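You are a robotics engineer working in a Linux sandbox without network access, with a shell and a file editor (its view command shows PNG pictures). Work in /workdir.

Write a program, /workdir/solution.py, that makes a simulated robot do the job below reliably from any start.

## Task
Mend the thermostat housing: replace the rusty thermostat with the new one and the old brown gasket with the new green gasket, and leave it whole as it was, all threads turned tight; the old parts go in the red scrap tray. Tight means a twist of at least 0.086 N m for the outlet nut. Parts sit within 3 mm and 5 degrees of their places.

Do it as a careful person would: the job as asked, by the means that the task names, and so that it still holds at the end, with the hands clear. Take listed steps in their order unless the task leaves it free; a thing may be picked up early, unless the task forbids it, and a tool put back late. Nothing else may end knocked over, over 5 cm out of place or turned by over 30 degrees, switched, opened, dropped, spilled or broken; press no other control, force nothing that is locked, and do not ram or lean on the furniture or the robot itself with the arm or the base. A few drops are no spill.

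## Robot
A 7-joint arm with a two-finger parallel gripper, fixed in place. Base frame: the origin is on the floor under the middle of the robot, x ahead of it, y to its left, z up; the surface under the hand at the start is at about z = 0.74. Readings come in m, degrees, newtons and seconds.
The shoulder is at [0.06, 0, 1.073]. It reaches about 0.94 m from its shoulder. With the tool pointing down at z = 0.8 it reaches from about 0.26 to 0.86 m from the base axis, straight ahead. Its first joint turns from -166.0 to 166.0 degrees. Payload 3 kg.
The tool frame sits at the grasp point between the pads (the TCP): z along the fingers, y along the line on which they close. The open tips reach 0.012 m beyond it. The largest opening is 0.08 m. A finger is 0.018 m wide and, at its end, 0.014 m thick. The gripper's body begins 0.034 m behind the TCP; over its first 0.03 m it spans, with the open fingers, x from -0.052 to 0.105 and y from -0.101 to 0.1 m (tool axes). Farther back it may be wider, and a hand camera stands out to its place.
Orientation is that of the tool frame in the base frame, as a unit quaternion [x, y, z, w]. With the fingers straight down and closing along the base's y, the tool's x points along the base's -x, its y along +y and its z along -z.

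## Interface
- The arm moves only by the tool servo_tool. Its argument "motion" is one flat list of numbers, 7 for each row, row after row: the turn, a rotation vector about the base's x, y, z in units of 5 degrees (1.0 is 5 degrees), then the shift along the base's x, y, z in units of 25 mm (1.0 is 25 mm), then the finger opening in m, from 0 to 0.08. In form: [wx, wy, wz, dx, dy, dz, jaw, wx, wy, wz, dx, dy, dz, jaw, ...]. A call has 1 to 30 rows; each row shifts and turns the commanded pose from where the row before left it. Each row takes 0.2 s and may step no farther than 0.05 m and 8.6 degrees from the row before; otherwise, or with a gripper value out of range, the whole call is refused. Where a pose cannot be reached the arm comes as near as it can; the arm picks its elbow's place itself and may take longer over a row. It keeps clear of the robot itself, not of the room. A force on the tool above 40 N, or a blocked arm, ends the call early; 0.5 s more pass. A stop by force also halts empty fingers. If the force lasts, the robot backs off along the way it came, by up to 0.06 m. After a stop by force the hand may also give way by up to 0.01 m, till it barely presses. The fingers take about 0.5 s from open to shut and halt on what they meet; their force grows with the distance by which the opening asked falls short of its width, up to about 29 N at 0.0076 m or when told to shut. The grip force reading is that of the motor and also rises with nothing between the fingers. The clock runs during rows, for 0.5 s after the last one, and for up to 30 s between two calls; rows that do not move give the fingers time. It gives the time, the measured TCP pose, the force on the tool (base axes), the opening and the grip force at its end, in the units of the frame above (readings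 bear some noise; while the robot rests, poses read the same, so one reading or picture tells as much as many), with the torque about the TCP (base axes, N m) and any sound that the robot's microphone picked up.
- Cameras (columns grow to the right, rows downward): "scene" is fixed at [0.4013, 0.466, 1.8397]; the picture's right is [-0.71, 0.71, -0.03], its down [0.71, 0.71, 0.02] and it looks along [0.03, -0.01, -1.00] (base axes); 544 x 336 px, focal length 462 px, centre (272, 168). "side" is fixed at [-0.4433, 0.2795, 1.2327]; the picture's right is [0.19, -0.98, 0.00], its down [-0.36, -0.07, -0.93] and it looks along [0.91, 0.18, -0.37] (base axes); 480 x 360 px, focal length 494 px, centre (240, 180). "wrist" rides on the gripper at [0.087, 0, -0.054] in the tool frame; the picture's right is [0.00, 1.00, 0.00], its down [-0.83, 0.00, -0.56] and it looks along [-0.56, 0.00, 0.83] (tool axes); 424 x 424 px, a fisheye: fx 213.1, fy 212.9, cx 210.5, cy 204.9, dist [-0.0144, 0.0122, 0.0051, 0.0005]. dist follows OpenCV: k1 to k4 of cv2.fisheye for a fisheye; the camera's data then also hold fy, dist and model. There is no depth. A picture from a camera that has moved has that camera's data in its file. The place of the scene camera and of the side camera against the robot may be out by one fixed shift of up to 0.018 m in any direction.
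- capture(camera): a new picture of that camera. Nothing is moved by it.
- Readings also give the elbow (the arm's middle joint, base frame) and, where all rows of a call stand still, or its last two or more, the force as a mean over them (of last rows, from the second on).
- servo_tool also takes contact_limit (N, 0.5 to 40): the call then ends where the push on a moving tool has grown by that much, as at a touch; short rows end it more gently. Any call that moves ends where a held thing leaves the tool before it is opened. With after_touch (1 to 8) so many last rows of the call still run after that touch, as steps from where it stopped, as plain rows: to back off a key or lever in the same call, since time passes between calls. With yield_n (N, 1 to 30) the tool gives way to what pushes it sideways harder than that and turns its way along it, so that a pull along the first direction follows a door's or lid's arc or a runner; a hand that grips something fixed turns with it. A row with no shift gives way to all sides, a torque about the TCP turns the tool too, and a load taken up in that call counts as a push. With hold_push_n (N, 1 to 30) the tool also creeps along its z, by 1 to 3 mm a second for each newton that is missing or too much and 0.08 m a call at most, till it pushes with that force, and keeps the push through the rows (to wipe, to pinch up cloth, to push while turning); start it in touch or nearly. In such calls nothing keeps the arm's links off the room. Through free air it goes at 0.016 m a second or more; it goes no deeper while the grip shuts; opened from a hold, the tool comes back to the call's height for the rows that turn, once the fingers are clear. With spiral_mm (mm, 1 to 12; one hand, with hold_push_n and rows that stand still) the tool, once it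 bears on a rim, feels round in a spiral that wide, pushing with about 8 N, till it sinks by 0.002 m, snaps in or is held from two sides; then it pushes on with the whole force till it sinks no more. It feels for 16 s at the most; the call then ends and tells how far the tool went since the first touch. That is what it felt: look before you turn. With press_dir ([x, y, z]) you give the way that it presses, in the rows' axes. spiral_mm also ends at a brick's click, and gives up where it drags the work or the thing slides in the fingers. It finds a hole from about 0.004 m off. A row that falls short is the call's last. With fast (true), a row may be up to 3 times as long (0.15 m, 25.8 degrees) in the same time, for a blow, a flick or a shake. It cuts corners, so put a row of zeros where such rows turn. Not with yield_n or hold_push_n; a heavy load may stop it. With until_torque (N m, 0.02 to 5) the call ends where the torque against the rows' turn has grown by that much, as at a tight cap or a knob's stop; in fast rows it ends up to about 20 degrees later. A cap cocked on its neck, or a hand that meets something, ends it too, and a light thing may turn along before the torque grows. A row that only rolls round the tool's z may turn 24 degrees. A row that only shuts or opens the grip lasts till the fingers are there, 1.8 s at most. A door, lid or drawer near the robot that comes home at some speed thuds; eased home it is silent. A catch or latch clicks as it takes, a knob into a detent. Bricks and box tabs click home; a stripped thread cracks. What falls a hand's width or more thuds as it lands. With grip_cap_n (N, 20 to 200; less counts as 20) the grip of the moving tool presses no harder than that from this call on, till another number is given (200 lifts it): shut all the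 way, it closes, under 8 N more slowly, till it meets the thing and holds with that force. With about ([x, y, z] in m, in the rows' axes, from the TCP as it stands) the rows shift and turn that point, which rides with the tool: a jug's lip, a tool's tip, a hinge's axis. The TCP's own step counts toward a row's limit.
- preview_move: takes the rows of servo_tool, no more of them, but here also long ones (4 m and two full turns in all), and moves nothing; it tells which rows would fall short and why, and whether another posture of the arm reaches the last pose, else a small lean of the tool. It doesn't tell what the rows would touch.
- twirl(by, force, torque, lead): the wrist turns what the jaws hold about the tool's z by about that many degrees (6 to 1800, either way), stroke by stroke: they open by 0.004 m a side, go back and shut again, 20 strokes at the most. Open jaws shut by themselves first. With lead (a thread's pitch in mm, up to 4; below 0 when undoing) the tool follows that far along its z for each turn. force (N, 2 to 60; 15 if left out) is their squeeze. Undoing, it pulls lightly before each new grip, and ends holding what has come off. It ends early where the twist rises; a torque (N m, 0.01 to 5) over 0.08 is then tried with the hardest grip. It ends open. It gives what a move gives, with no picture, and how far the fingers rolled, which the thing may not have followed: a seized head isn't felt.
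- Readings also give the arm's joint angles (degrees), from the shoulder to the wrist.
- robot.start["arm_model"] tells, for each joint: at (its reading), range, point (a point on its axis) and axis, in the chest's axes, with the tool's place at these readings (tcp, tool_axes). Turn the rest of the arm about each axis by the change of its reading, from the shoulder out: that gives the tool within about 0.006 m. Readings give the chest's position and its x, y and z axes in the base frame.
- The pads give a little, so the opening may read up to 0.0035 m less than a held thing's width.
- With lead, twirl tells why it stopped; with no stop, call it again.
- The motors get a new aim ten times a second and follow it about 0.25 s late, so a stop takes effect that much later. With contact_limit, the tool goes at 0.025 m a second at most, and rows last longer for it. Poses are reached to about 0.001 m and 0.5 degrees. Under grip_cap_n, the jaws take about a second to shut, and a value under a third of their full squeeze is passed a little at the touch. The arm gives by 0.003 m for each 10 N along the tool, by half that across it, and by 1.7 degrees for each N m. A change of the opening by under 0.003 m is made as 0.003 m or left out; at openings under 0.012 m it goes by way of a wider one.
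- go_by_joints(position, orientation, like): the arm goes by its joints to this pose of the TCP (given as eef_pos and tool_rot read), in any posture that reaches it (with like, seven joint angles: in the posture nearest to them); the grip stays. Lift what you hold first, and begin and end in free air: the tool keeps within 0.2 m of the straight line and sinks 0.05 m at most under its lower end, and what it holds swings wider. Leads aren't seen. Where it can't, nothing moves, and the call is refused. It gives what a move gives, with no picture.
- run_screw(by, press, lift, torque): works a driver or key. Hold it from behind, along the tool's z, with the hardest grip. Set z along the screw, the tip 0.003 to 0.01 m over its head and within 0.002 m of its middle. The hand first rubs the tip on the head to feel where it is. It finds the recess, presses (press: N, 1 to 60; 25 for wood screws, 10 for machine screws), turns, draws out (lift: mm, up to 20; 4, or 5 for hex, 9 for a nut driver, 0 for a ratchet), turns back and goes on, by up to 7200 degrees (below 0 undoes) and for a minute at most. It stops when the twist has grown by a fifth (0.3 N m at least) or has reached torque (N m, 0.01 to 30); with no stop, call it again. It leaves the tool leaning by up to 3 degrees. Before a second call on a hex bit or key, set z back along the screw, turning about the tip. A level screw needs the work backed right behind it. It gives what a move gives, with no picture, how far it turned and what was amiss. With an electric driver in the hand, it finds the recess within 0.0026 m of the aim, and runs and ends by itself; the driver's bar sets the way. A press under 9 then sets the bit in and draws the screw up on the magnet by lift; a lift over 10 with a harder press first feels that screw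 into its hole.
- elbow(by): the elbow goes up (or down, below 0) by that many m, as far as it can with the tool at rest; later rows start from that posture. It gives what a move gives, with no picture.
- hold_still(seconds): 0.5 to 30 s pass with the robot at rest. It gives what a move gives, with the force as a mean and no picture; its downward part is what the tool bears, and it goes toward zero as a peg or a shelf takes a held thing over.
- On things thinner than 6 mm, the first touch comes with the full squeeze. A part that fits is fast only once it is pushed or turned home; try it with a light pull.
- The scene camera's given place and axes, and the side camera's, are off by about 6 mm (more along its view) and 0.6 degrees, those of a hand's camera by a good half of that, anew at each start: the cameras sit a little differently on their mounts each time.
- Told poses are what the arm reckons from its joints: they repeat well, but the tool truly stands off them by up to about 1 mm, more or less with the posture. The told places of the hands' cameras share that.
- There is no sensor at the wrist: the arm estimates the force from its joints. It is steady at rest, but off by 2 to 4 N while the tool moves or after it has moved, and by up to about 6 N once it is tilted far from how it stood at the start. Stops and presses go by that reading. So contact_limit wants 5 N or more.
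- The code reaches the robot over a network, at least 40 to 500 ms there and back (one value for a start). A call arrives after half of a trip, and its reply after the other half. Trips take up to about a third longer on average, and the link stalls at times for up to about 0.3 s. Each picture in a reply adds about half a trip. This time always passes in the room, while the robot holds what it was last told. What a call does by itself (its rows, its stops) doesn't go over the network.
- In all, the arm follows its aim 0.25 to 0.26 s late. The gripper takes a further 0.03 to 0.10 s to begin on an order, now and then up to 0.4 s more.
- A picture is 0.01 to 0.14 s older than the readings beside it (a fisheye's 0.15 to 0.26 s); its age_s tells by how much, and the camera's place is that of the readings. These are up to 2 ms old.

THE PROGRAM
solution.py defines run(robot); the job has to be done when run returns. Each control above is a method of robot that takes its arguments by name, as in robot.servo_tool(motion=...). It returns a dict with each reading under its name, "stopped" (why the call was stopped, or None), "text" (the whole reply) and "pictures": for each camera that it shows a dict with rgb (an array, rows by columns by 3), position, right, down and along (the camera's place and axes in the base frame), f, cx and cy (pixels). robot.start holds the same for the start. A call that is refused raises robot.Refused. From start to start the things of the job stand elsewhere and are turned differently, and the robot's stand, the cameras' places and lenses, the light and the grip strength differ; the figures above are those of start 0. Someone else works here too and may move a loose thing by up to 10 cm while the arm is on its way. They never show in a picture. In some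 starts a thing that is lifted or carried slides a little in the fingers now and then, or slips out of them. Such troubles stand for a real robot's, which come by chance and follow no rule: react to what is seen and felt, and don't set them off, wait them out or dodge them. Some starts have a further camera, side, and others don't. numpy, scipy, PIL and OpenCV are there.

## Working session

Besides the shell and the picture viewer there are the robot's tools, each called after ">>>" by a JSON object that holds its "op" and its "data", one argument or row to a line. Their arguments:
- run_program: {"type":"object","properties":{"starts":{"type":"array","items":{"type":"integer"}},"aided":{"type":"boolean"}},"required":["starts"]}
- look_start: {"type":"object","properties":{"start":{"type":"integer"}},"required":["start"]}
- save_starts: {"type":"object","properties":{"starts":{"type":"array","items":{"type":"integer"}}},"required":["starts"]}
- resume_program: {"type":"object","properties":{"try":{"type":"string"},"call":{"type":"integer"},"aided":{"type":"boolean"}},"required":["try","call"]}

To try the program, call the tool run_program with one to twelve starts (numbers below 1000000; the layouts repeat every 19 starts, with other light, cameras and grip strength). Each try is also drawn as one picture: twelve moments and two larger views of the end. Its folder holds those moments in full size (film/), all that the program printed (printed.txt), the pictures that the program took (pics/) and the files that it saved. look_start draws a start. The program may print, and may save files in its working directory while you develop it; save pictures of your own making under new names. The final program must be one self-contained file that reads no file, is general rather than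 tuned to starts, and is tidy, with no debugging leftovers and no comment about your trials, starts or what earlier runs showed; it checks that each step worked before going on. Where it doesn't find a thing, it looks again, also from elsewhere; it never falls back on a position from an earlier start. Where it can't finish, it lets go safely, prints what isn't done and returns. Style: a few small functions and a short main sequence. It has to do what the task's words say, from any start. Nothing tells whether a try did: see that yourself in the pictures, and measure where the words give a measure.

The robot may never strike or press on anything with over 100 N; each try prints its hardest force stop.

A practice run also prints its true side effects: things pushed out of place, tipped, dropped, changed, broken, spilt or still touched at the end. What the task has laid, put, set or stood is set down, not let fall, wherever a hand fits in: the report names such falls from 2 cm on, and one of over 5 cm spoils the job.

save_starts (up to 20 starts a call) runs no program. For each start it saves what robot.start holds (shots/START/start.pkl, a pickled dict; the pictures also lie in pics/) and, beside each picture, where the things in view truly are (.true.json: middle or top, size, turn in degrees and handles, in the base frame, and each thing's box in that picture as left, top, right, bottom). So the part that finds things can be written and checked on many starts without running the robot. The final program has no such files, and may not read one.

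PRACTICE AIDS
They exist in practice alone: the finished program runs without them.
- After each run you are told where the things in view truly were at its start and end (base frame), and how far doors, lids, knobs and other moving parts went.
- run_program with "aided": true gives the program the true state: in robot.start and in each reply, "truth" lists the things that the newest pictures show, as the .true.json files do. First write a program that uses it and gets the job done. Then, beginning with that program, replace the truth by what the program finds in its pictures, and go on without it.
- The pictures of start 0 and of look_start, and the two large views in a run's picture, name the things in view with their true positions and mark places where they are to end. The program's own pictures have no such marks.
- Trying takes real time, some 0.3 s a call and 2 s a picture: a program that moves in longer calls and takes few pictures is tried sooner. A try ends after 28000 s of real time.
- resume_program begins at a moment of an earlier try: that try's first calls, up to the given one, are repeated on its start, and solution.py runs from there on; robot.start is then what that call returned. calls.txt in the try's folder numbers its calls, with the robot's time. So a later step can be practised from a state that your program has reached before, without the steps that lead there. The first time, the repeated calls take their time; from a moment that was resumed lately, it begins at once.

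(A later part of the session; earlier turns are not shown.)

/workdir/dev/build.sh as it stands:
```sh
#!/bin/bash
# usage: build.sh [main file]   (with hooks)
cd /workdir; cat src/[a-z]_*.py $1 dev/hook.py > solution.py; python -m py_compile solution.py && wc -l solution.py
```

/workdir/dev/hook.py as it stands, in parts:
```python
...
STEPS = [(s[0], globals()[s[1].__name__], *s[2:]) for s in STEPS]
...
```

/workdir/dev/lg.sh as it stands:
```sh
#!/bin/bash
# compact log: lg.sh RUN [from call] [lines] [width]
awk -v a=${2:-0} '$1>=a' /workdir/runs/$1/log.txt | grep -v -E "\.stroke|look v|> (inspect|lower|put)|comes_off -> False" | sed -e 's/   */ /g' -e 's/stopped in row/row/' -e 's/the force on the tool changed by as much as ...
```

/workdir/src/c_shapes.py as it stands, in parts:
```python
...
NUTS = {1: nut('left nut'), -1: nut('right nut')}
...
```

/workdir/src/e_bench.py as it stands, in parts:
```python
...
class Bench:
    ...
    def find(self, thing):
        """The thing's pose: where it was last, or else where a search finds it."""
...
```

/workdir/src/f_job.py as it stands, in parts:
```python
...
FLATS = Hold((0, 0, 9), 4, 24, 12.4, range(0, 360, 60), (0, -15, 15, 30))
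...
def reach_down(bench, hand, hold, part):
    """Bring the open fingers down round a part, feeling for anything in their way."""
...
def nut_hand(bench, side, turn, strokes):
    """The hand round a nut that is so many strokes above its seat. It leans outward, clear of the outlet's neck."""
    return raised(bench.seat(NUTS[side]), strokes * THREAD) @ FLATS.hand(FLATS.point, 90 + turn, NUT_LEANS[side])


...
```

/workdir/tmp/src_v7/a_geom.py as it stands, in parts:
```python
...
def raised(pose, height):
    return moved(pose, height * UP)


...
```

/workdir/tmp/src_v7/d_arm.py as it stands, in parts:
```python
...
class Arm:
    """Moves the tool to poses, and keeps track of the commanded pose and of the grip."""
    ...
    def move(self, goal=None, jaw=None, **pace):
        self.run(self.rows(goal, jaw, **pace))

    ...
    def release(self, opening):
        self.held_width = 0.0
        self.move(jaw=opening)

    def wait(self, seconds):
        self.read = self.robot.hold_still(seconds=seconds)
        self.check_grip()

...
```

```bash
cd /workdir && dev/lg.sh 037_start58 30 120 150 | grep -v -E "sightings|> fit_nut|strokes_up"
```

```text
 36 1235.5 = inspect -> <616.1 23.5 755.4 y18.5 t95.2> (0.8s)
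 36 1235.5 = search -> <616.1 23.5 755.4 y18.5 t95.2> (15.6s)
 36 1235.5 = plan_pick left_nut -> None (0.0s)
 36 1235.5 = plan_pick left_nut -> [1.921 <615.2 24.6 763.4 y-71.6 t135.0> 0.369] (1.5s)
 36 1235.5 > pick left_nut <615.2 24.6 763.4 y-71.6 t135.0> 
 51 1259.1 in_hand match 0.01 wide 0.44 shift [-2.8 -0.1 -6.7] turn [ -4.8 -24.5 7.9]
 53 1264.4 stop: row 7: the held thing left the tool; the commanded pose is [0.5792, 0.0715, 0.8436] F [2.2, -1.6, 1.8] gap 0.0 heard: thud
 53 1264.4 ! lower Mishap the part slipped out of the fingers
 53 1264.4 ! put Mishap the part slipped out of the fingers
 53 1264.4 ! fit_nut Mishap the part slipped out of the fingers
 53 1264.4 > recover 
 56 1268.1 > search left_nut [0.5812 0.07667 0.8383]
 71 1297.3 = inspect -> <619.7 104.2 748.4 y164.6 t99.5> (0.5s)
 71 1297.3 = search -> <619.7 104.2 748.4 y164.6 t99.5> (4.8s)
 78 1305.3 = inspect -> <619.5 104.1 748.5 y165.4 t98.8> (0.5s)
 78 1305.3 = plan_pick left_nut -> None (0.0s)
 78 1305.3 = plan_pick left_nut -> [1.361 <620.8 105.5 755.1 y79.3 t169.0> 0.4788] (0.6s)
 78 1305.3 > pick left_nut <620.8 105.5 755.1 y79.3 t169.0> 
 88 1317.7 in_hand match 0.33 wide 0.45 shift [-0.4 0.7 0.7] turn [ 0.1 1. -20. ]
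 93 1329.5 in_hand match 0.88 shift [-0.1 -0.1 0.2] turn [ 0.1 -0.3 -0.1]
 99 1336.2 = lower -> -0.002499 (0.6s)
 101 1338.3 = fit_nut -> False (2.9s)
 108 1347.5 = inspect -> <431.7 266.2 748.4 y46.4 t99.4> (0.3s)
 108 1347.5 = plan_pick left_nut -> None (0.0s)
 108 1347.5 = plan_pick left_nut -> [0.7476 <434.5 261.7 756.1 y-58.1 t157.0> 0.2157] (0.5s)
 108 1347.5 > pick left_nut <434.5 261.7 756.1 y-58.1 t157.0> 
 119 1360.6 in_hand match 0.87 shift [ 0.1 -0.3 -0.1] turn [-0. -0. 0.3]
 123 1366.8 in_hand match 0.90 shift [-0. -0. -0.1] turn [-0.1 -0.1 0. ]
 129 1373.7 = lower -> -0.002036 (0.2s)
 131 1376.2 = fit_nut -> False (1.1s)
 138 1385.3 = inspect -> <425.8 277.6 739.7 y-13.7 t0.0> (0.4s)
 138 1385.3 = plan_pick left_nut -> [0.07741 <426.6 278.5 757.2 y-133.7 t169.0> 0.02618] (0.1s)
 138 1385.3 > pick left_nut <426.6 278.5 757.2 y-133.7 t169.0> 
 150 1396.7 in_hand match 0.73 shift [-0.2 0.1 -0. ] turn [ 0. -0. 0.2]
 151 1398.6 > start_thread 1
 154 1405.3 in_hand match 0.68 shift [-0. -0.2 -0.4] turn [ 0.1 -0.1 0.1]
 160 1414.9 stop: row 9: touch aske [0.6289, 0.0035, 0.8475] F [0.1, 0.5, 2.4] gap 0.0137
 160 1414.9 = lower -> 0.0001912 (1.0s)
 164 1420.0 = comes_off -> False (0.0s)
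 164 1420.0 > run_down 1 36
 284 1595.0 = inspect -> <629.6 1.9 822.9 y-8.5 t0.0> (1.5s)
 284 1595.0 = fit_nut -> True (3.5s)
 291 1606.8 = inspect -> <429.2 -250.0 739.7 y90.0 t0.0> (0.7s)
 291 1606.8 = plan_pick right_nut -> [0.09907 <429.2 -251.5 757.6 y-90.0 t165.0> 0.04884] (0.1s)
 291 1606.8 > pick right_nut <429.2 -251.5 757.6 y-90.0 t165.0> 
 303 1621.7 in_hand match 0.80 shift [-0.7 -0.4 -0.1] turn [ 0. -0.1 0. ]
 304 1623.7 > start_thread -1
 307 1629.3 in_hand match 0.81 shift [-0. 0.1 -0.1] turn [-0. -0.2 -0. ]
 313 1638.2 stop: row 7: touch aske [0.6308, -0.1036, 0.8494] F [1.5, -0.6, 0.9] gap 0.0122
 313 1638.2 = lower -> 0.002458 (0.7s)
 317 1643.5 = comes_off -> False (0.0s)
 317 1643.5 > run_down -1 36
 437 1809.7 = inspect -> <629.6 -101.6 822.7 y3.9 t0.0> (0.6s)
 437 1809.7 = fit_nut -> True (2.7s)
 437 1809.7 > scrap old_gasket
 444 1821.0 = inspect -> <629.8 239.5 739.7 y-180.0 t0.0> (0.9s)
 451 1830.8 = inspect -> <624.4 186.8 743.5 y-120.0 t0.0> (2.2s)
 451 1830.8 = scrap -> True (3.1s)
 451 1830.8 > scrap rusty_thermostat
 458 1844.6 = inspect -> <629.1 240.3 739.7 y-180.0 t0.0> (1.0s)
 465 1853.1 = inspect -> <613.0 213.8 786.7 y-119.4 t126.3> (1.6s)
 465 1853.1 = scrap -> True (2.6s)
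 465 1853.1 > withdraw 
 467 1857.6 end
```

```bash
cd /workdir && tail -3 runs/035_start55/calls.txt && dev/res.sh 035_start55:874:13:13 >/dev/null && cat >> tmp/res_main.py <<'E'

def measure(bench):
    arm = bench.arm
    for side in (1, -1):
        bench.find(NUTS[side])
        reach_down(bench, nut_hand(bench, side, 30, 1), FLATS, NUTS[side])
        for jaw in (FLATS.opening, 0.0, FLATS.opening, 0.0):
            arm.move(jaw=FLATS.opening); arm.move(nut_hand(bench, side, 30, 1)); arm.move(jaw=jaw); out = []
            for turn in range(26, -31, -4):
                arm.move(nut_hand(bench, side, turn, 1)); arm.wait(1.0)
                out.append('%.2f/%.1f' % (arm.read['moment'][2], 1000 * arm.gap))
            print(side, 'shut' if jaw == 0 else 'open', arm.read['grasp_force'], *out)
        arm.release(FLATS.opening); arm.move(raised(arm.aim, 0.03), step=0.012)
    return True
_init3 = Arm.__init__
def _init4(self, robot):
    _init3(self, robot); STEPS.append(('measure', measure))
Arm.__init__ = _init4
E
dev/build.sh tmp/res_main.py
```

```text
874 1496.5 s capture
875 1498.9 s servo_tool
876 1501.4 s servo_tool
1825 solution.py
```

>>> {"op": "resume_program", "data": {
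  "try": "035_start55",
  "call": 874
}}

```text
start 55: the program ran to its end; ended at 1915 s after 306 calls; force stops 0; side effects: none; picture: runs/038_start55/film.png
truly, at the start (base frame, m): new thermostat middle [0.386, 0.463, 0.765], turned -60.0 degrees; new green gasket middle [0.706, 0.55, 0.749], turned 7.0 degrees; water outlet middle [0.41, 0.622, 0.85], turned -45.0 degrees; outlet nut middle [0.373, 0.659, 0.829], turned -45.0 degrees; outlet nut middle [0.447, 0.585, 0.829], turned -45.0 degrees; old brown gasket middle [0.403, 0.615, 0.819], turned -45.0 degrees; red scrap tray inside top [0.205, 0.827, 0.744], turned -45.0 degrees
truly, at the end (base frame, m): new thermostat middle [0.41, 0.622, 0.805], turned -45.0 degrees; new green gasket middle [0.403, 0.614, 0.819], turned -45.0 degrees; water outlet middle [0.41, 0.622, 0.85], turned -45.0 degrees; outlet nut middle [0.373, 0.659, 0.829], turned 74.0 degrees; outlet nut middle [0.447, 0.585, 0.829], turned 15.0 degrees; rusty thermostat middle [0.278, 0.806, 0.769], turned -120.0 degrees; old brown gasket middle [0.206, 0.828, 0.753], turned 30.0 degrees; red scrap tray inside top [0.205, 0.827, 0.744], turned -45.0 degrees; thermostat rest middle [0.516, 0.46, 0.756], turned -45.0 degrees; leaflet middle [0.547, 0.887, 0.873], turned -64.0 degrees; red scrap tray middle [0.205, 0.827, 0.755], turned -45.0 degrees
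1 open 0.1 0.08/24.1 0.12/24.1 0.06/24.1 0.00/24.1 -0.10/24.1 0.07/24.1 -0.01/24.1 0.05/24.1 0.14/24.1 0.07/24.1 0.11/24.1 0.04/24.1 0.08/24.1 0.10/24.1 0.03/24.1
1 shut 30.2 0.20/12.5 0.22/12.9 0.10/13.2 0.12/13.5 0.07/13.9 0.07/13.9 0.07/13.9 0.02/13.9 0.14/13.9 0.03/13.9 -0.03/13.5 0.02/13.2 -0.05/12.9 0.02/12.5 -0.06/12.2
1 open 0.0 0.04/24.4 0.00/24.4 0.01/24.4 0.18/24.4 0.13/24.4 0.05/24.4 0.02/24.4 0.03/24.4 0.04/24.4 0.13/24.4 -0.08/24.4 0.11/24.4 -0.08/24.4 0.05/24.4 0.04/24.4
1 shut 30.0 0.08/12.5 0.08/12.9 0.11/13.2 0.22/13.5 0.19/13.9 0.09/13.9 0.21/13.9 0.08/13.9 0.07/13.9 -0.11/13.9 -0.08/13.5 -0.02/13.2 -0.08/12.9 -0.14/12.5 0.04/12.2
-1 open 0.0 -0.08/24.1 0.08/24.1 0.10/24.1 0.02/24.1 0.00/24.1 0.00/24.1 -0.01/24.1 -0.04/24.1 -0.02/24.1 -0.01/24.1 0.00/24.1 -0.11/24.1 0.09/24.1 -0.02/24.1 -0.06/24.1
-1 shut 30.2 0.20/12.5 0.10/12.9 0.21/13.2 0.14/13.5 0.06/13.5 0.11/13.9 0.10/13.9 -0.15/13.9 -0.07/13.9 -0.05/13.9 -0.05/13.5 -0.05/13.2 -0.19/12.9 -0.14/12.5 -0.05/12.2
-1 open 0.0 -0.05/24.1 -0.01/24.1 -0.14/24.1 -0.09/24.1 -0.12/24.1 -0.11/24.1 -0.06/24.1 -0.07/24.1 0.03/24.1 -0.03/24.1 -0.08/24.1 0.00/24.1 -0.10/24.1 -0.08/24.1 -0.12/24.1
-1 shut 30.2 0.15/12.2 0.14/12.5 -0.02/12.9 0.18/13.2 0.09/13.5 0.03/13.9 0.02/13.9 0.07/13.9 0.01/13.9 -0.09/13.9 0.00/13.5 -0.01/13.2 -0.05/12.5 -0.17/12.5 -0.07/12.2
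The thermostat and the gasket are replaced, both nuts are tight and the old parts lie in the tray.
```

```bash
cd /workdir; for r in runs/035_*; do echo ${r#runs/} $(grep "stroke.m" $r/log.txt | tail -1 | sed 's/.*\] \([0-9.]*\) \[.*/\1/') $(tail -1 $r/calls.txt); done
```

```text
035_start54 33.2 1001 1754.7 s servo_tool
035_start55 30.0 876 1501.4 s servo_tool
035_start56 31.1 873 1490.5 s servo_tool
035_start57 29.0 897 1508.9 s servo_tool
035_start58 21.1 756 1281.8 s servo_tool
035_start59 40.4 1009 1498.8 s servo_tool
035_start60 26.9 881 1348.4 s servo_tool
035_start61 25.9 864 1499.5 s servo_tool
035_start62 21.0 916 1641.5 s servo_tool
035_start63 27.4 892 1507.7 s servo_tool
035_start64 32.8 875 1558.6 s servo_tool
035_start65 41.5 885 1735.2 s servo_tool
```

```bash
cd /workdir && ls && wc -l src/*.py && cat dev/res.sh && cat dev/build.sh && cat src/f_job.py
```

```text
__pycache__
dev
pics
runs
shots
solution.py
src
start0
tmp
  126 src/a_geom.py
  266 src/b_vision.py
  155 src/c_shapes.py
  166 src/d_arm.py
  391 src/e_bench.py
  603 src/f_job.py
 1707 total
#!/bin/bash
# usage: res.sh RUN:CALL:FIRST_STEP:LAST_STEP ...  -> solution.py that goes on from those calls with the bench as it was known
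cd /workdir
python - "$@" > tmp/res_main.py <<'P'
import sys,pickle,glob,base64,zlib,numpy as np
sts=[]
for arg in sys.argv[1:]:
    run,call,a,b=arg.split(':'); call=int(call)
    vs=[pickle.load(open(f,'rb')) for f in glob.glob(f'runs/{run}/v*.pkl')]
    v=max((v for v in vs if v['call']<=call),key=lambda v:v['call']); d=pickle.load(open(f'runs/{run}/bench.pkl','rb'))
    clock=float([l for l in open(f'runs/{run}/calls.txt') if l.startswith(f'{call} ')][0].split()[1])
    sts.append(dict(clock=clock,a=int(a),b=int(b),bare=np.packbits(d['bare']).tobytes(),n=len(d['bare']),corner=d['corner'].tolist(),mount=v['mount'].tolist(),table=float(v['table']),places={k:p.tolist() for k,p in v['places'].items()},jaw=float(v['jaw'])))
print(f'''

def restore(bench):
    st = _ST[0]
    things = {{t.name: t for t in [HOUSING, OUTLET, OLD_GASKET, NEW_GASKET, OLD_THERMOSTAT, NEW_THERMOSTAT, *NUTS.values(), TRAY, REST, LEAFLET]}}
    n = st['n']; bench.bare = np.unpackbits(np.frombuffer(st['bare'], np.uint8))[:n * n].reshape(n, n) > 0
    bench.corner, bench.mount, bench.table = np.array(st['corner']), np.array(st['mount']), st['table']
    bench.places = {{things[k]: np.array(p) for k, p in st['places'].items()}}; bench.arm.jaw = st['jaw']
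    return True
import pickle, base64, zlib
_ST = pickle.loads(zlib.decompress(base64.b64decode({base64.b64encode(zlib.compress(pickle.dumps(sts)))!r})))
_init = Arm.__init__
def _init2(self, robot):
    if 'arm_model' not in robot.start: robot.start['arm_model'] = dict(point=[[0.06, 0, 0]] * 2)
    _ST.sort(key=lambda st: abs(st['clock'] - robot.start['clock']))
    STEPS[:] = [('restore', restore)] + STEPS[_ST[0]['a']:_ST[0]['b']]
    _init(self, robot)
Arm.__init__ = _init2
''')
P
dev/build.sh tmp/res_main.py
#!/bin/bash
# usage: build.sh [main file]   (with hooks)
cd /workdir; cat src/[a-z]_*.py $1 dev/hook.py > solution.py; python -m py_compile solution.py && wc -l solution.py


# ---------------------------------------------------------------- picking and placing

class Hold:
    """A way to hold a part, in mm: the point between the fingertips and how high they stay over its foot.

    `turns` are the hand's yaws against the part; without them the part is round there and may lie in any way.
    At a cost, the hand may be off them by one of the `skews`.
    """

    bend, slack, depth = BEND, 0.003, 0.006

    def __init__(self, point, floor, opening, width, turns=None, skews=(0,)):
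        self.point, self.turns, self.skews = MM * np.array(point, float), turns, skews
        self.floor, self.opening, self.width = MM * floor, MM * opening, MM * width

    def hand(self, point, turn, pitch):
        """The hand round that point, with the part's foot at height zero."""
        hand = hand_at(point, turn, pitch) @ frame((0, 0, self.depth - 0.012))
        return raised(hand, max(self.floor - apply(hand, box((-9, 9), [0], [12]))[:, 2].min(), 0))

    def hands(self, part, pose):
        """The poses in which the hand can hold the part where it is, each with a cost."""
        foot = frame((0, 0, part.foot(pose)))
        if self.turns and tilt(pose) < (45 if self is TAB else LEANS):
            base, turns = pose, self.turns
        elif self.turns is None and LEANS < tilt(pose) < 180 - LEANS:
            base, turns = foot, bearing(pose[:3, 2]) + np.array([0, 180])
        elif self.turns is None and (tilt(pose) > LEANS or self is RIM):
            base, turns = foot, range(0, 360, 30)
        else:
            return []
        point = apply(inverse(base) @ pose, self.point)
        return [(0.002 * abs(pitch) + 0.015 * abs(skew), base @ self.hand(point, turn + skew, pitch))
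                for turn, skew, pitch in itertools.product(turns, self.skews, PITCHES)]


class Pinch(Hold):
    """A rough hold for a part however it lies: across a line in the part, square to one, or any way without them."""

    bend, slack = BEND_BACK, 0.007

    def __init__(self, point, floor, opening, width, along=(0, 0, 0), across=None, depth=6):
        super().__init__(point, floor, opening, width)
        self.along, self.across, self.depth = along, across, MM * depth

    def hands(self, part, pose):
        line = pose[:3, :3] @ self.along if self.across is None else np.cross(pose[:3, :3] @ self.across, UP)
        if self.across is not None and np.linalg.norm(line) < 0.8:
            return []
        ways = [(bearing(line) + turn, skew) for turn in (0, 180) for skew in SKEWS]
        if np.hypot(*line[:2]) < 0.5:
            ways = [(turn, 0) for turn in range(0, 360, 15)]
        foot = part.foot(pose)
        point = apply(pose, self.point) - foot * UP
        return [(0.002 * abs(pitch) + 0.015 * abs(skew) + 40 * abs(off),
                 raised(self.hand(point + off * heading(turn + skew), turn + skew, pitch), foot))
                for (turn, skew), pitch, off in itertools.product(ways, PITCHES, (0, -0.004, 0.004, -0.007, 0.007))]


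class Faces(Hold):
    """A hold for a gasket that stands steeply: by its faces, near its upper edge."""

    bend = BEND_BACK

    def hands(self, part, pose):
        normal, (points, signs) = pose[:3, 2], stencil(part)
        if abs(normal[2]) > 0.77:
            return []
        down, ring = unit(normal * normal[2] - UP), apply(pose, points[(signs > 0) & (points[:, 0] > -0.025)])
        upper = ring[np.abs(ring @ down - (apply(pose, part.points) @ down).min() - 0.016) < 0.01]
        bases = [np.r_[np.c_[np.cross(way, down), way, down, point], [[0, 0, 0, 1]]]
                 for way in (normal, -normal) for point in upper]
        return [(0.002 * abs(pitch), base @ frame(pitch=pitch) @ frame((0, 0, -0.004)))
                for base in bases for pitch in PITCHES]


PITCHES = (0, -15, 11, 17, -23, 23, 30, 38, 45, 50)
SKEWS = (0, -10, 10, -20, 20)
SHIFTS = [np.zeros(3)] * 2 + [0.7 * MM * heading(turn) for turn in (0, 180, 90, 270)]
TAB = Hold((-55.6, 0, 10.5), 4.5, 18, 2.4, (90, -90), SKEWS)
TAB_SIDES = Pinch((-52, 0, 6), 2, 32, 17.4, across=(0, 1, 0))
FACES = Faces((0, 0, 0), 0, 30, 2.4)
WALLS = [Pinch(30.3 * heading(turn) + 1.5 * UP, 0.6, 24, 11.4, across=heading(turn), depth=depth)
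         for depth in (6, 1.5) for turn in (0, 28, -28, 150, -150)]
BRIDGE, RIM = Hold((0, 0, 44), 38, 30, 11.5, (0, 180)), Hold((0, 0, 29), 2, 68, 53, None, SKEWS)
FLATS = Hold((0, 0, 9), 4, 24, 12.4, range(0, 360, 60), (0, -15, 15, 30))
COLLAR = Hold((0, 0, 3), 1.6, 26, 16, None, SKEWS)
NECK, LYING_NECK = Hold((0, 0, 51), 40, 55, 34, range(0, 360, 30)), Hold((0, 0, 52), 2, 55, 34)
HOLDS = {OLD_GASKET: [TAB, TAB_SIDES], NEW_GASKET: [TAB], OLD_THERMOSTAT: [RIM, BRIDGE], NEW_THERMOSTAT: [BRIDGE, RIM],
         OUTLET: [NECK, LYING_NECK], **dict.fromkeys(NUTS.values(), [FLATS, COLLAR])}
PINCHES = {**dict.fromkeys(GASKETS, [TAB_SIDES, FACES, *WALLS]),
           **dict.fromkeys((OLD_THERMOSTAT, NEW_THERMOSTAT), [Pinch((0, 0, 28), 2, 70, 47)]),
           **dict.fromkeys(NUTS.values(), [Pinch((0, 0, 5), 1.6, 24, 14)]),
           OUTLET: [Pinch((0, 0, 52), 2, 55, 34, (0, 0, 1))]}


def cheapest(options, price):
    """The option with the least price, as (price, ...), or None. Each starts with a lower bound, and these rise."""
    choice, least = None, np.inf
    for option in options:
        if option[0] >= least - 0.02:
            break
        cost = price(*option)
        if cost < least:
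            choice, least = (cost, *option[1:]), cost
    return choice


def awkwardness(bench, hand, hold, part):
    """The cost of a pose of the hand: small where it has room, endless where it has none or is out of reach."""
    strain, room = bench.arm.strain(hand, hold.bend), 1.0
    for height in (0, 0.025, 0.05):
        if strain == np.inf or room < 0.003:
            return np.inf
        room = min(room, bench.room(raised(hand, height), hold.opening, part))
    return np.inf if room < 0.003 else strain + 15 * max(0.015 - room, 0) + 60 * max(0.008 - room, 0)


def plan_put(bench, part, hold, grip, goal):
    """The best of a goal's poses of the hand, as (cost, hand). For any grip, a goal gives them by rising cost."""
    return cheapest(goal(grip), lambda cost, hand: cost + awkwardness(bench, hand, hold, part))


def plan_pick(bench, part, goal, holds):
    """The best way to take the part so that it can be put at the goal, as (cost, hand, hold, cost of the hold)."""
    pose, options = bench.places[part], []
    for rank, hold in enumerate(holds[part]):
        for cost, hand in hold.hands(part, pose):
            cost += 0.1 * rank + 0.1 * (hold is NECK) * (1 - abs(hand[:3, 1] @ pose[:3, 1]))
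            cost += bench.arm.strain(hand, hold.bend) + 0.5 * (hold is TAB_SIDES)
            cost += sum(apart(hand, other) < 0.012 and np.abs(hand - other).max() < 0.2 for other in bench.failed)
            if cost < np.inf and tilt(hand) > 128:
                options.append((cost + next(iter(goal(inverse(hand) @ pose)), [np.inf])[0], hand, hold, cost))

    def price(_, hand, hold, cost):
        if distance([(solid, hand) for solid in HAND], placed(part, pose)) < 0.003:
            return np.inf
        cost += awkwardness(bench, hand, hold, part)
        plan = plan_put(bench, part, hold, inverse(hand) @ pose, goal) if cost < np.inf else None
        return cost + plan[0] if plan else np.inf

    return cheapest(sorted(options, key=lambda option: option[0]), price)


def on_seat(bench, part):
    turns = (0, 180) if part is NEW_THERMOSTAT else (0,)
    return lambda grip: [(0, bench.seat(part) @ frame(yaw=turn) @ inverse(grip)) for turn in turns]


def on_spots(part, spots, fits=lambda pose: True):
    """The goal of setting a part down on one of the (cost, point) spots: upright, or else leaning across the arm."""
    leans = [frame(pitch=pitch) for pitch in PITCHES]
    if part in GASKETS:
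        leans += [frame(pitch=65), frame(pitch=80), *[frame(yaw=90, pitch=roll, spin=-90) for roll in (40, -40)]]
    hands = np.array([hand_at((0, 0, 0), yaw) @ lean for yaw in range(0, 360, 30) for lean in leans])
    tips = (box((-9, 9), [0], [12]) @ hands[:, 2, :3].T).min(axis=0)
    points = np.reshape([point for _, point in spots], (-1, 3))
    base = np.add.outer([0.001 * (180 - tilt(hand)) for hand in hands], [cost for cost, _ in spots])

    def goal(grip):
        poses = hands @ grip
        upright = np.abs(poses[:, 2, 2:3]) if part is OLD_GASKET else poses[:, 2, 2:3]
        costs = base + 0.57 * np.arccos(upright.clip(-1, 1)) + 0.3 * np.abs(poses[:, :2, 2] @ unit(points[:, :2]).T)
        for i, j in zip(*np.unravel_index(costs.argsort(axis=None), costs.shape)):
            under = apply(poses[i], part.middle * [1, 1, 0.5])
            shift = points[j] - [*under[:2], min(part.foot(poses[i]), tips[i] - 0.0025)]
            if fits(moved(poses[i], shift)):
                yield costs[i, j], moved(hands[i], shift)
    return goal


def aside(bench, part):
    """The goal of setting a part down where there is room round it; the new thermostat rather in its rest."""
    near = apply(bench.housing, (-0.15, 3 * SEATS[part][1, 3], 0))
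    if part in (NEW_GASKET, NEW_THERMOSTAT):
        near = bench.places[part][:3, 3]
    on_table = on_spots(part, bench.free_spots(part, near, max(0.07 + part.radius, 0.12)))
    if part is not NEW_THERMOSTAT or REST not in bench.places:
        return on_table
    in_rest = on_spots(part, [(0, bench.places[REST][:3, 3] + 0.014 * UP)], lambda pose: tilt(pose) < 22)
    return lambda grip: itertools.chain(in_rest(grip), ((cost + 1, hand) for cost, hand in on_table(grip)))


def lies_in_tray(bench, part, pose, margin=0.0):
    inside = np.abs(apply(inverse(bench.places[TRAY]) @ pose, part.points)[:, :2]) < np.array([0.077, 0.107]) - margin
    return inside.all() and part.foot(pose) < bench.table + 0.015


def in_tray(bench, part):
    """The goal of setting an old part down in its own half of the tray, clear of the walls and of the other one."""
    tray, others = bench.places[TRAY], bench.bodies(part, TRAY)
    spots = []
    for x, y in itertools.product(np.linspace(-0.036, 0.036, 5), np.linspace(-0.066, 0.066, 7)):
        spot = apply(tray, (x, y, 0.004))
        crowding = max(0.015 - distance(placed(part, frame(spot)), others), 0)
        spots.append((20 * crowding + 2 * abs(y - (0.044 if part is OLD_GASKET else -0.055)) + 0.3 * abs(x), spot))
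    return on_spots(part, spots, lambda pose: lies_in_tray(bench, part, pose, 0.012))


def in_hand(bench, spread=(0.5, 0.5, 6, 1, 2, 1)):
    """See how the part sits in the fingers; it may have sunk, swung or spun between them. Returns the view."""
    part, hold, grip = bench.load
    view = bench.look()
    pose, screens = view.hand @ grip, bench.bodies(part)
    reaches = (12, 7, 4, 2, 2) if spread[2] > 2 else (4, 2, 2)
    match, seen = track(part.shape, pose, [view], spread, screens, reaches, view.hand)
    if match < 0.5:
        starts = [raised(view.hand @ frame(pitch=swing) @ frame(yaw=spin) @ grip, -sunk * MM)
                  for sunk, swing, spin in itertools.product((0, 6, 12), range(-36, 37, 12), (0, -15, 15))]
        better, other = best(track(part.shape, start, [view], (3, 0.5, 4, 1, 6, 8), screens, (10, 5, 3, 2), view.hand)
                             for start in starts)
        match, seen = best([(match, seen), (better - 0.1, other)])
    if match > 0.3:
        bench.load = part, hold, inverse(view.hand) @ seen
    return view


def grasp(bench, part, hold, pose):
    """Shut the fingers on a part that is at this pose."""
    arm = bench.arm
    arm.move(jaw=0.0)
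    if abs(arm.gap - hold.width) > 0.0008 + 0.2 * hold.width:
        arm.release(hold.opening)
        raise Mishap(f'the fingers missed the {part.name}')
    arm.held_width, bench.load = arm.gap, (part, hold, inverse(arm.pose) @ pose)


def reach_down(bench, hand, hold, part):
    """Bring the open fingers down round a part, feeling for anything in their way."""
    arm = bench.arm
    arm.move(jaw=hold.opening)
    over = apply(bench.places[part], part.points)[:, 2].max() + 0.02 - hand[2, 3]
    bench.travel(raised(hand, over))
    arm.settle()
    if arm.touch(hand, 0.003) and apart(arm.pose, hand) > hold.slack:
        raise Mishap(f'the fingers met something on their way to the {part.name}')
    arm.settle()


def pick(bench, part, hand, hold):
    """Take hold of the part and lift it. A pose of the hand in which that fails is shunned from then on."""
    pose = bench.places[part]
    bench.failed.append(hand)
    reach_down(bench, hand, hold, part)
    grasp(bench, part, hold, pose)
    in_hand(bench, (1, 1, 0.3, 0.5, 0.5, 2))
    below = [gasket for gasket in GASKETS if bench.seated(gasket)]
    if part is OUTLET and below and apart(pose, bench.seat(OUTLET)) < 0.008:
        shed(bench, below[0])
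    else:
        lift(bench, part, pose)
    bench.failed.pop()


def lift(bench, part, pose):
    """Lift the held part. A gasket that leans on the housing is also drawn out from under the flange."""
    arm, away = bench.arm, 0.03 * heading(bearing((pose - bench.housing)[:3, 3]))
    leaning = part in GASKETS and LEANS < tilt(pose) < 180 - LEANS and apart(pose, bench.housing) < 0.13
    if leaning:
        arm.touch(moved(arm.aim, away + 0.003 * UP), 0.004)
    arm.move(raised(arm.aim, 0.028), step=0.005)
    if leaning:
        arm.touch(moved(arm.aim, away), 0.004)


def stays_behind(bench, gasket, height, seconds):
    """Hold the outlet so high over its seat for a while, and see whether the gasket then lies on the housing."""
    arm, seat = bench.arm, bench.seat(OUTLET)
    arm.touch(raised(arm.aim, height + (seat - arm.aim @ bench.load[2])[2, 3]), 0.003)
    arm.wait(seconds)
    view = in_hand(bench)
    outlet = view.hand @ bench.load[2]
    screens = bench.bodies(gasket, OUTLET) + placed(OUTLET, outlet)
    down, up = [track(gasket.shape, raised(bench.seat(gasket), z), [view], [1] * 6, screens, (4, 2, 2))[0]
                for z in (0, (outlet - seat)[2, 3])]
    return down > up + 0.08


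def shed(bench, gasket):
    """Lift the outlet off the studs, but keep it low as long as the gasket is seen to cling to it."""
    for seconds in (2, 10, 20, 20, 30, 30):
        if stays_behind(bench, gasket, 0.012, seconds) and stays_behind(bench, gasket, 0.042, 0.5):
            return


def hover(bench, goal):
    """Carry the part over its goal, planning anew if it has shifted in the fingers. Returns the pose it is to get."""
    for _ in range(4):
        part, hold, grip = bench.load
        plan = plan_put(bench, part, hold, grip, goal)
        if plan is None:
            raise Mishap(f'there is no room to set the {part.name} down')
        over = next((z for z in np.arange(0.02, 0.15, 0.004) if bench.passes(raised(plan[1], z))), 0.06)
        bench.travel(raised(plan[1], over))
        view = in_hand(bench)
        if np.abs(bench.load[2] - grip).max() < 0.06 and apart(bench.load[2], grip) < 0.008:
            break
    target = plan[1] @ grip
    if part is NEW_GASKET:
        screens = placed(part, view.hand @ bench.load[2])
        match, housing = track(HOUSING.shape, bench.housing, [view], (1, 1, 0, 0, 0, 0.3), screens, (3, 2, 2))
        target = housing @ inverse(bench.housing) @ target if match > 0.6 else target
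    return target


def lower(bench, goal, shift):
    """Carry the part to its goal, so far shifted, and lower it till it touches. Returns how high it then stands."""
    arm, part, target = bench.arm, bench.load[0], moved(hover(bench, goal), shift)
    hand, others = target @ inverse(bench.load[2]), bench.bodies(part)
    free = next(z for z in np.arange(0.006, 0.5, 0.002) if distance(placed(part, raised(target, z)), others) > 0.005)
    if not arm.touch(raised(hand, free), 0.004):
        arm.settle()
        arm.touch(raised(hand, -0.003))
    if arm.pose[2, 3] - hand[2, 3] > 0.0025:
        in_hand(bench)
    return (arm.pose @ bench.load[2] - target)[2, 3]


def let_go(bench):
    part, hold, grip = bench.load
    bench.places[part], bench.load = bench.arm.pose @ grip, None
    bench.arm.release(hold.opening)
    hand = bench.arm.aim
    bench.arm.move(moved(hand, 0.035 * (UP if abs(hand[2, 1]) < 0.3 else -hand[:3, 2])), step=0.012)


def put(bench, goal, within):
    """Set the held part down at the goal; where it stops too high, lift it and try again a little to the side."""
    for shift in SHIFTS:
        if lower(bench, goal, shift) < within:
            return let_go(bench)
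        bench.arm.move(raised(bench.arm.aim, 0.012), step=0.004)
    raise Mishap(f'the {bench.load[0].name} does not go down into its place')


def take(bench, part, goal):
    """Pick the part up so that it can go to the goal. If no grip allows that, set it aside and return False."""
    for way, holds in ((None, HOLDS), (aside, HOLDS), (aside, PINCHES)):
        goal = way(bench, part) if way else goal
        plan = plan_pick(bench, part, goal, holds)
        if plan is not None:
            pick(bench, part, *plan[1:3])
            if way:
                put(bench, goal, 0.012)
            return way is None
    raise Stuck(f'the {part.name} lies where the hand cannot take it')


def back_off(bench, height):
    """Let go and lift the hand to that height over the table."""
    arm = bench.arm
    arm.release(min(max(arm.jaw, arm.gap + 0.01), 0.08))
    arm.move(raised(arm.aim, max(bench.table + height - arm.aim[2, 3], 0.02)), step=0.02)


def recover(bench):
    """After a mishap: stand a part that is still held aside, or back off and search for one that was lost."""
    arm = bench.arm
    if arm.held_width:
        return put(bench, aside(bench, bench.load[0]), 0.012)
    lost, _, grip = bench.load or (None, None, np.eye(4))
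    last, bench.load = arm.pose @ grip, None
    bench.places.pop(lost, None)
    with contextlib.suppress(Mishap):
        back_off(bench, 0.2)
    if lost:
        arm.move(jaw=0.08)
        bench.places[lost] = bench.squared(lost, bench.search(lost, last[:3, 3]), last)


def persist(bench, step, *arguments):
    """Repeat a step until it reports that its work is done, recovering from any mishap."""
    trouble = None
    for _ in range(12):
        try:
            if trouble:
                recover(bench)
            trouble = None
            if step(bench, *arguments):
                return
        except Mishap as mishap:
            trouble = mishap
    raise Stuck(trouble or 'it failed again and again')


# ---------------------------------------------------------------- the nuts

THREAD = 1.25 * MM / 6  # a nut's travel in one stroke of 60 degrees
NUT_LEANS = {1: 11, -1: -15}  # the hand's pitch at each nut, in degrees
STROKES = 37  # about so many strokes lie between the start of the thread and the seat


def nut_hand(bench, side, turn, strokes):
    """The hand round a nut that is so many strokes above its seat. It leans outward, clear of the outlet's neck."""
    return raised(bench.seat(NUTS[side]), strokes * THREAD) @ FLATS.hand(FLATS.point, 90 + turn, NUT_LEANS[side])


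def stroke(bench, side, way, strokes, stops=(1,)):
    """Shut the fingers on the nut and turn it by 60 degrees, up (way 1) or down (way -1) its thread.

    Returns the gaps between the fingers at those shares of the stroke.
    """
    arm = bench.arm
    rows, gaps = arm.correction() + arm.rows(jaw=0.0), []
    for share in stops:
        rows += arm.rows(nut_hand(bench, side, way * (60 * share - 30), strokes + way * share), turn=20)
        arm.run(rows, fast=True)
        rows, gaps = [], gaps + [arm.gap]
        if arm.gap < FLATS.width / 2:
            raise Mishap('the nut is not on its stud')
    return gaps


def regrip(bench, side, way, strokes):
    arm = bench.arm
    arm.run(arm.rows(jaw=FLATS.opening) + arm.rows(nut_hand(bench, side, -30 * way, strokes), turn=20), fast=True)


def comes_off(bench):
    """Pull lightly on the nut. If it is still on its thread, ease off again."""
    arm = bench.arm
    start, height = arm.aim, arm.pose[2, 3]
    arm.move(raised(start, 0.005))
    if arm.pose[2, 3] - height > 0.0028:
        return True
    arm.move(start)
    return False


def unscrew(bench, side, strokes):
    """Turn a nut off its stud and keep hold of it."""
    nut = NUTS[side]
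    reach_down(bench, nut_hand(bench, side, -30, strokes), FLATS, nut)
    for count in range(strokes, STROKES + 15):
        stroke(bench, side, 1, min(count, STROKES - 1))
        height = min(count + 1, STROKES)
        bench.places[nut] = raised(bench.seat(nut), height * THREAD)
        if count >= STROKES - 6 and comes_off(bench):
            grip = inverse(nut_hand(bench, side, 30, 0)) @ bench.seat(nut) @ frame(yaw=120)
            bench.arm.held_width, bench.load = FLATS.width, (nut, FLATS, grip)
            return bench.arm.move(raised(bench.arm.aim, 0.015), step=0.005)
        regrip(bench, side, 1, min(height, STROKES - 1))
    raise Mishap('the nut does not come off')


def on_stud(bench, side):
    """The goal of holding a nut on the tip of its stud, with the hand ready to turn it down."""
    ready = nut_hand(bench, side, 30, STROKES)

    def goal(grip):
        tip = raised(bench.seat(NUTS[side]), STROKES * THREAD)
        hands = [tip @ frame(yaw=turn) @ inverse(grip) for turn in range(0, 360, 60)]
        offs = [np.abs(hand - ready)[:3, :3].max() for hand in hands]
        return [(2 * off, hand) for off, hand in zip(offs, hands) if off < 0.15]
    return goal


def start_thread(bench, side):
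    """Press the held nut on the stud's tip and turn it till a pull no longer lifts it."""
    arm = bench.arm
    for shift in SHIFTS:
        if lower(bench, on_stud(bench, side), shift) < 0.0025:
            axis = frame(apply(arm.aim @ bench.load[2], (0, 0, 0)))
            start = raised(arm.pose, -0.0015)
            hands = [axis @ frame(yaw=-turn) @ inverse(axis) @ start for turn in range(0, 61, 6)]
            arm.run([row for hand in hands for row in arm.rows(hand)])
            arm.move(raised(arm.aim, 0.0015))
            if not comes_off(bench):
                bench.places[NUTS[side]], bench.load, arm.held_width = arm.pose @ bench.load[2], None, 0.0
                return
        arm.move(raised(arm.aim, 0.012), step=0.004)
    raise Mishap('the nut does not take its thread')


def run_down(bench, side, strokes):
    """Turn a nut down till, in two strokes running, it stands fast and its corners wedge the fingers apart."""
    flats, wedged = FLATS.width, 0
    for count in range(strokes, -15, -1):
        regrip(bench, side, -1, max(count, 1))
        gaps = stroke(bench, side, -1, max(count, 1), (0.5, 1))
        bench.places[NUTS[side]] = raised(bench.seat(NUTS[side]), max(count - 1, 0) * THREAD)
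        flats = min(flats, *gaps)
        wedged = wedged + 1 if max(gaps) > flats + 0.0008 else 0
        if wedged == 2:
            bench.arm.release(FLATS.opening)
            return bench.arm.move(raised(bench.arm.aim, 0.03), step=0.012)
    raise Mishap('the nut does not come tight')


def strokes_up(bench, side):
    """How many strokes above its seat the nut is seen on its stud; None if it is elsewhere."""
    at = apply(inverse(bench.seat(NUTS[side])), bench.find(NUTS[side])[:3, 3])
    if np.linalg.norm(at[:2]) > 0.004 or at[2] > 0.012 or tilt(bench.places[NUTS[side]]) > LEANS:
        return None
    return 0 if at[2] < 0.0015 else min(int(at[2] / THREAD), STROKES - 1)


# ---------------------------------------------------------------- the steps
# Each looks first, returns True if its work is done, and otherwise has a go at it.

def take_off_nut(bench, side):
    strokes = strokes_up(bench, side)
    if strokes is None:
        return off_housing(bench, NUTS[side])
    unscrew(bench, side, strokes)
    put(bench, aside(bench, NUTS[side]), 0.012)


def off_housing(bench, part):
    pose = bench.places[part]
    if part.foot(pose) < bench.table + 0.05:
        return True
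    goal = aside(bench, part)
    if take(bench, part, goal):
        put(bench, goal, 0.012)


def take_off_outlet(bench):
    bench.find(OUTLET)
    return off_housing(bench, OUTLET)


def scrap(bench, part):
    bench.find(TRAY)
    if lies_in_tray(bench, part, bench.find(part), -0.013):
        return True
    goal = in_tray(bench, part)
    if take(bench, part, goal):
        put(bench, goal, 0.012)


def take_out(bench, part):
    """Scrap an old part. If it is seen on the table but cannot be taken there, it gets another try at the end."""
    try:
        return scrap(bench, part)
    except Stuck:
        if part not in bench.places or part.foot(bench.places[part]) > bench.table + 0.03:
            raise
        return True


def fit(bench, part):
    bench.find(part)
    if bench.seated(part):
        return True
    if take(bench, part, on_seat(bench, part)):
        put(bench, on_seat(bench, part), 0.003)


def fit_nut(bench, side):
    strokes = strokes_up(bench, side)
    if strokes is not None:
        reach_down(bench, nut_hand(bench, side, 30, strokes), FLATS, NUTS[side])
    elif take(bench, NUTS[side], on_stud(bench, side)):
        start_thread(bench, side)
        strokes = STROKES - 1
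    else:
        return False
    run_down(bench, side, strokes)
    strokes = strokes_up(bench, side)
    if strokes is not None and strokes >= 12:
        unscrew(bench, side, strokes)
        put(bench, aside(bench, NUTS[side]), 0.012)
    return strokes is not None and strokes < 12


STEPS = [('look the bench over', survey),
         ('take off the left nut', take_off_nut, 1), ('take off the right nut', take_off_nut, -1),
         ('take off the water outlet', take_off_outlet),
         ('take out the old gasket', take_out, OLD_GASKET), ('take out the rusty thermostat', take_out, OLD_THERMOSTAT),
         ('fit the new thermostat', fit, NEW_THERMOSTAT), ('fit the new gasket', fit, NEW_GASKET),
         ('fit the water outlet', fit, OUTLET),
         ('fit and tighten the left nut', fit_nut, 1), ('fit and tighten the right nut', fit_nut, -1),
         ('leave the old gasket in the tray', scrap, OLD_GASKET),
         ('leave the rusty thermostat in the tray', scrap, OLD_THERMOSTAT)]


def withdraw(bench):
    """Set down what the hand still holds, if need be right where it is, and lift the hand clear."""
    arm = bench.arm
    carry_on = contextlib.suppress(Mishap, Stuck, arm.robot.Refused)
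    with carry_on:
        if arm.held_width:
            recover(bench)
    with carry_on:
        if arm.held_width:
            arm.touch(raised(arm.aim, bench.table - arm.aim[2, 3]), 0.004)
    with carry_on:
        back_off(bench, 0.25)


def run(robot):
    bench, steps = Bench(robot), list(STEPS)
    try:
        while steps:
            persist(bench, *steps[0][1:])
            steps.pop(0)
        print('The thermostat and the gasket are replaced, both nuts are tight and the old parts lie in the tray.')
    except (Stuck, Mishap, robot.Refused) as trouble:
        print(f'Stopped: {trouble}. Not done:', '; '.join(step[0] for step in steps))
    withdraw(bench)
```

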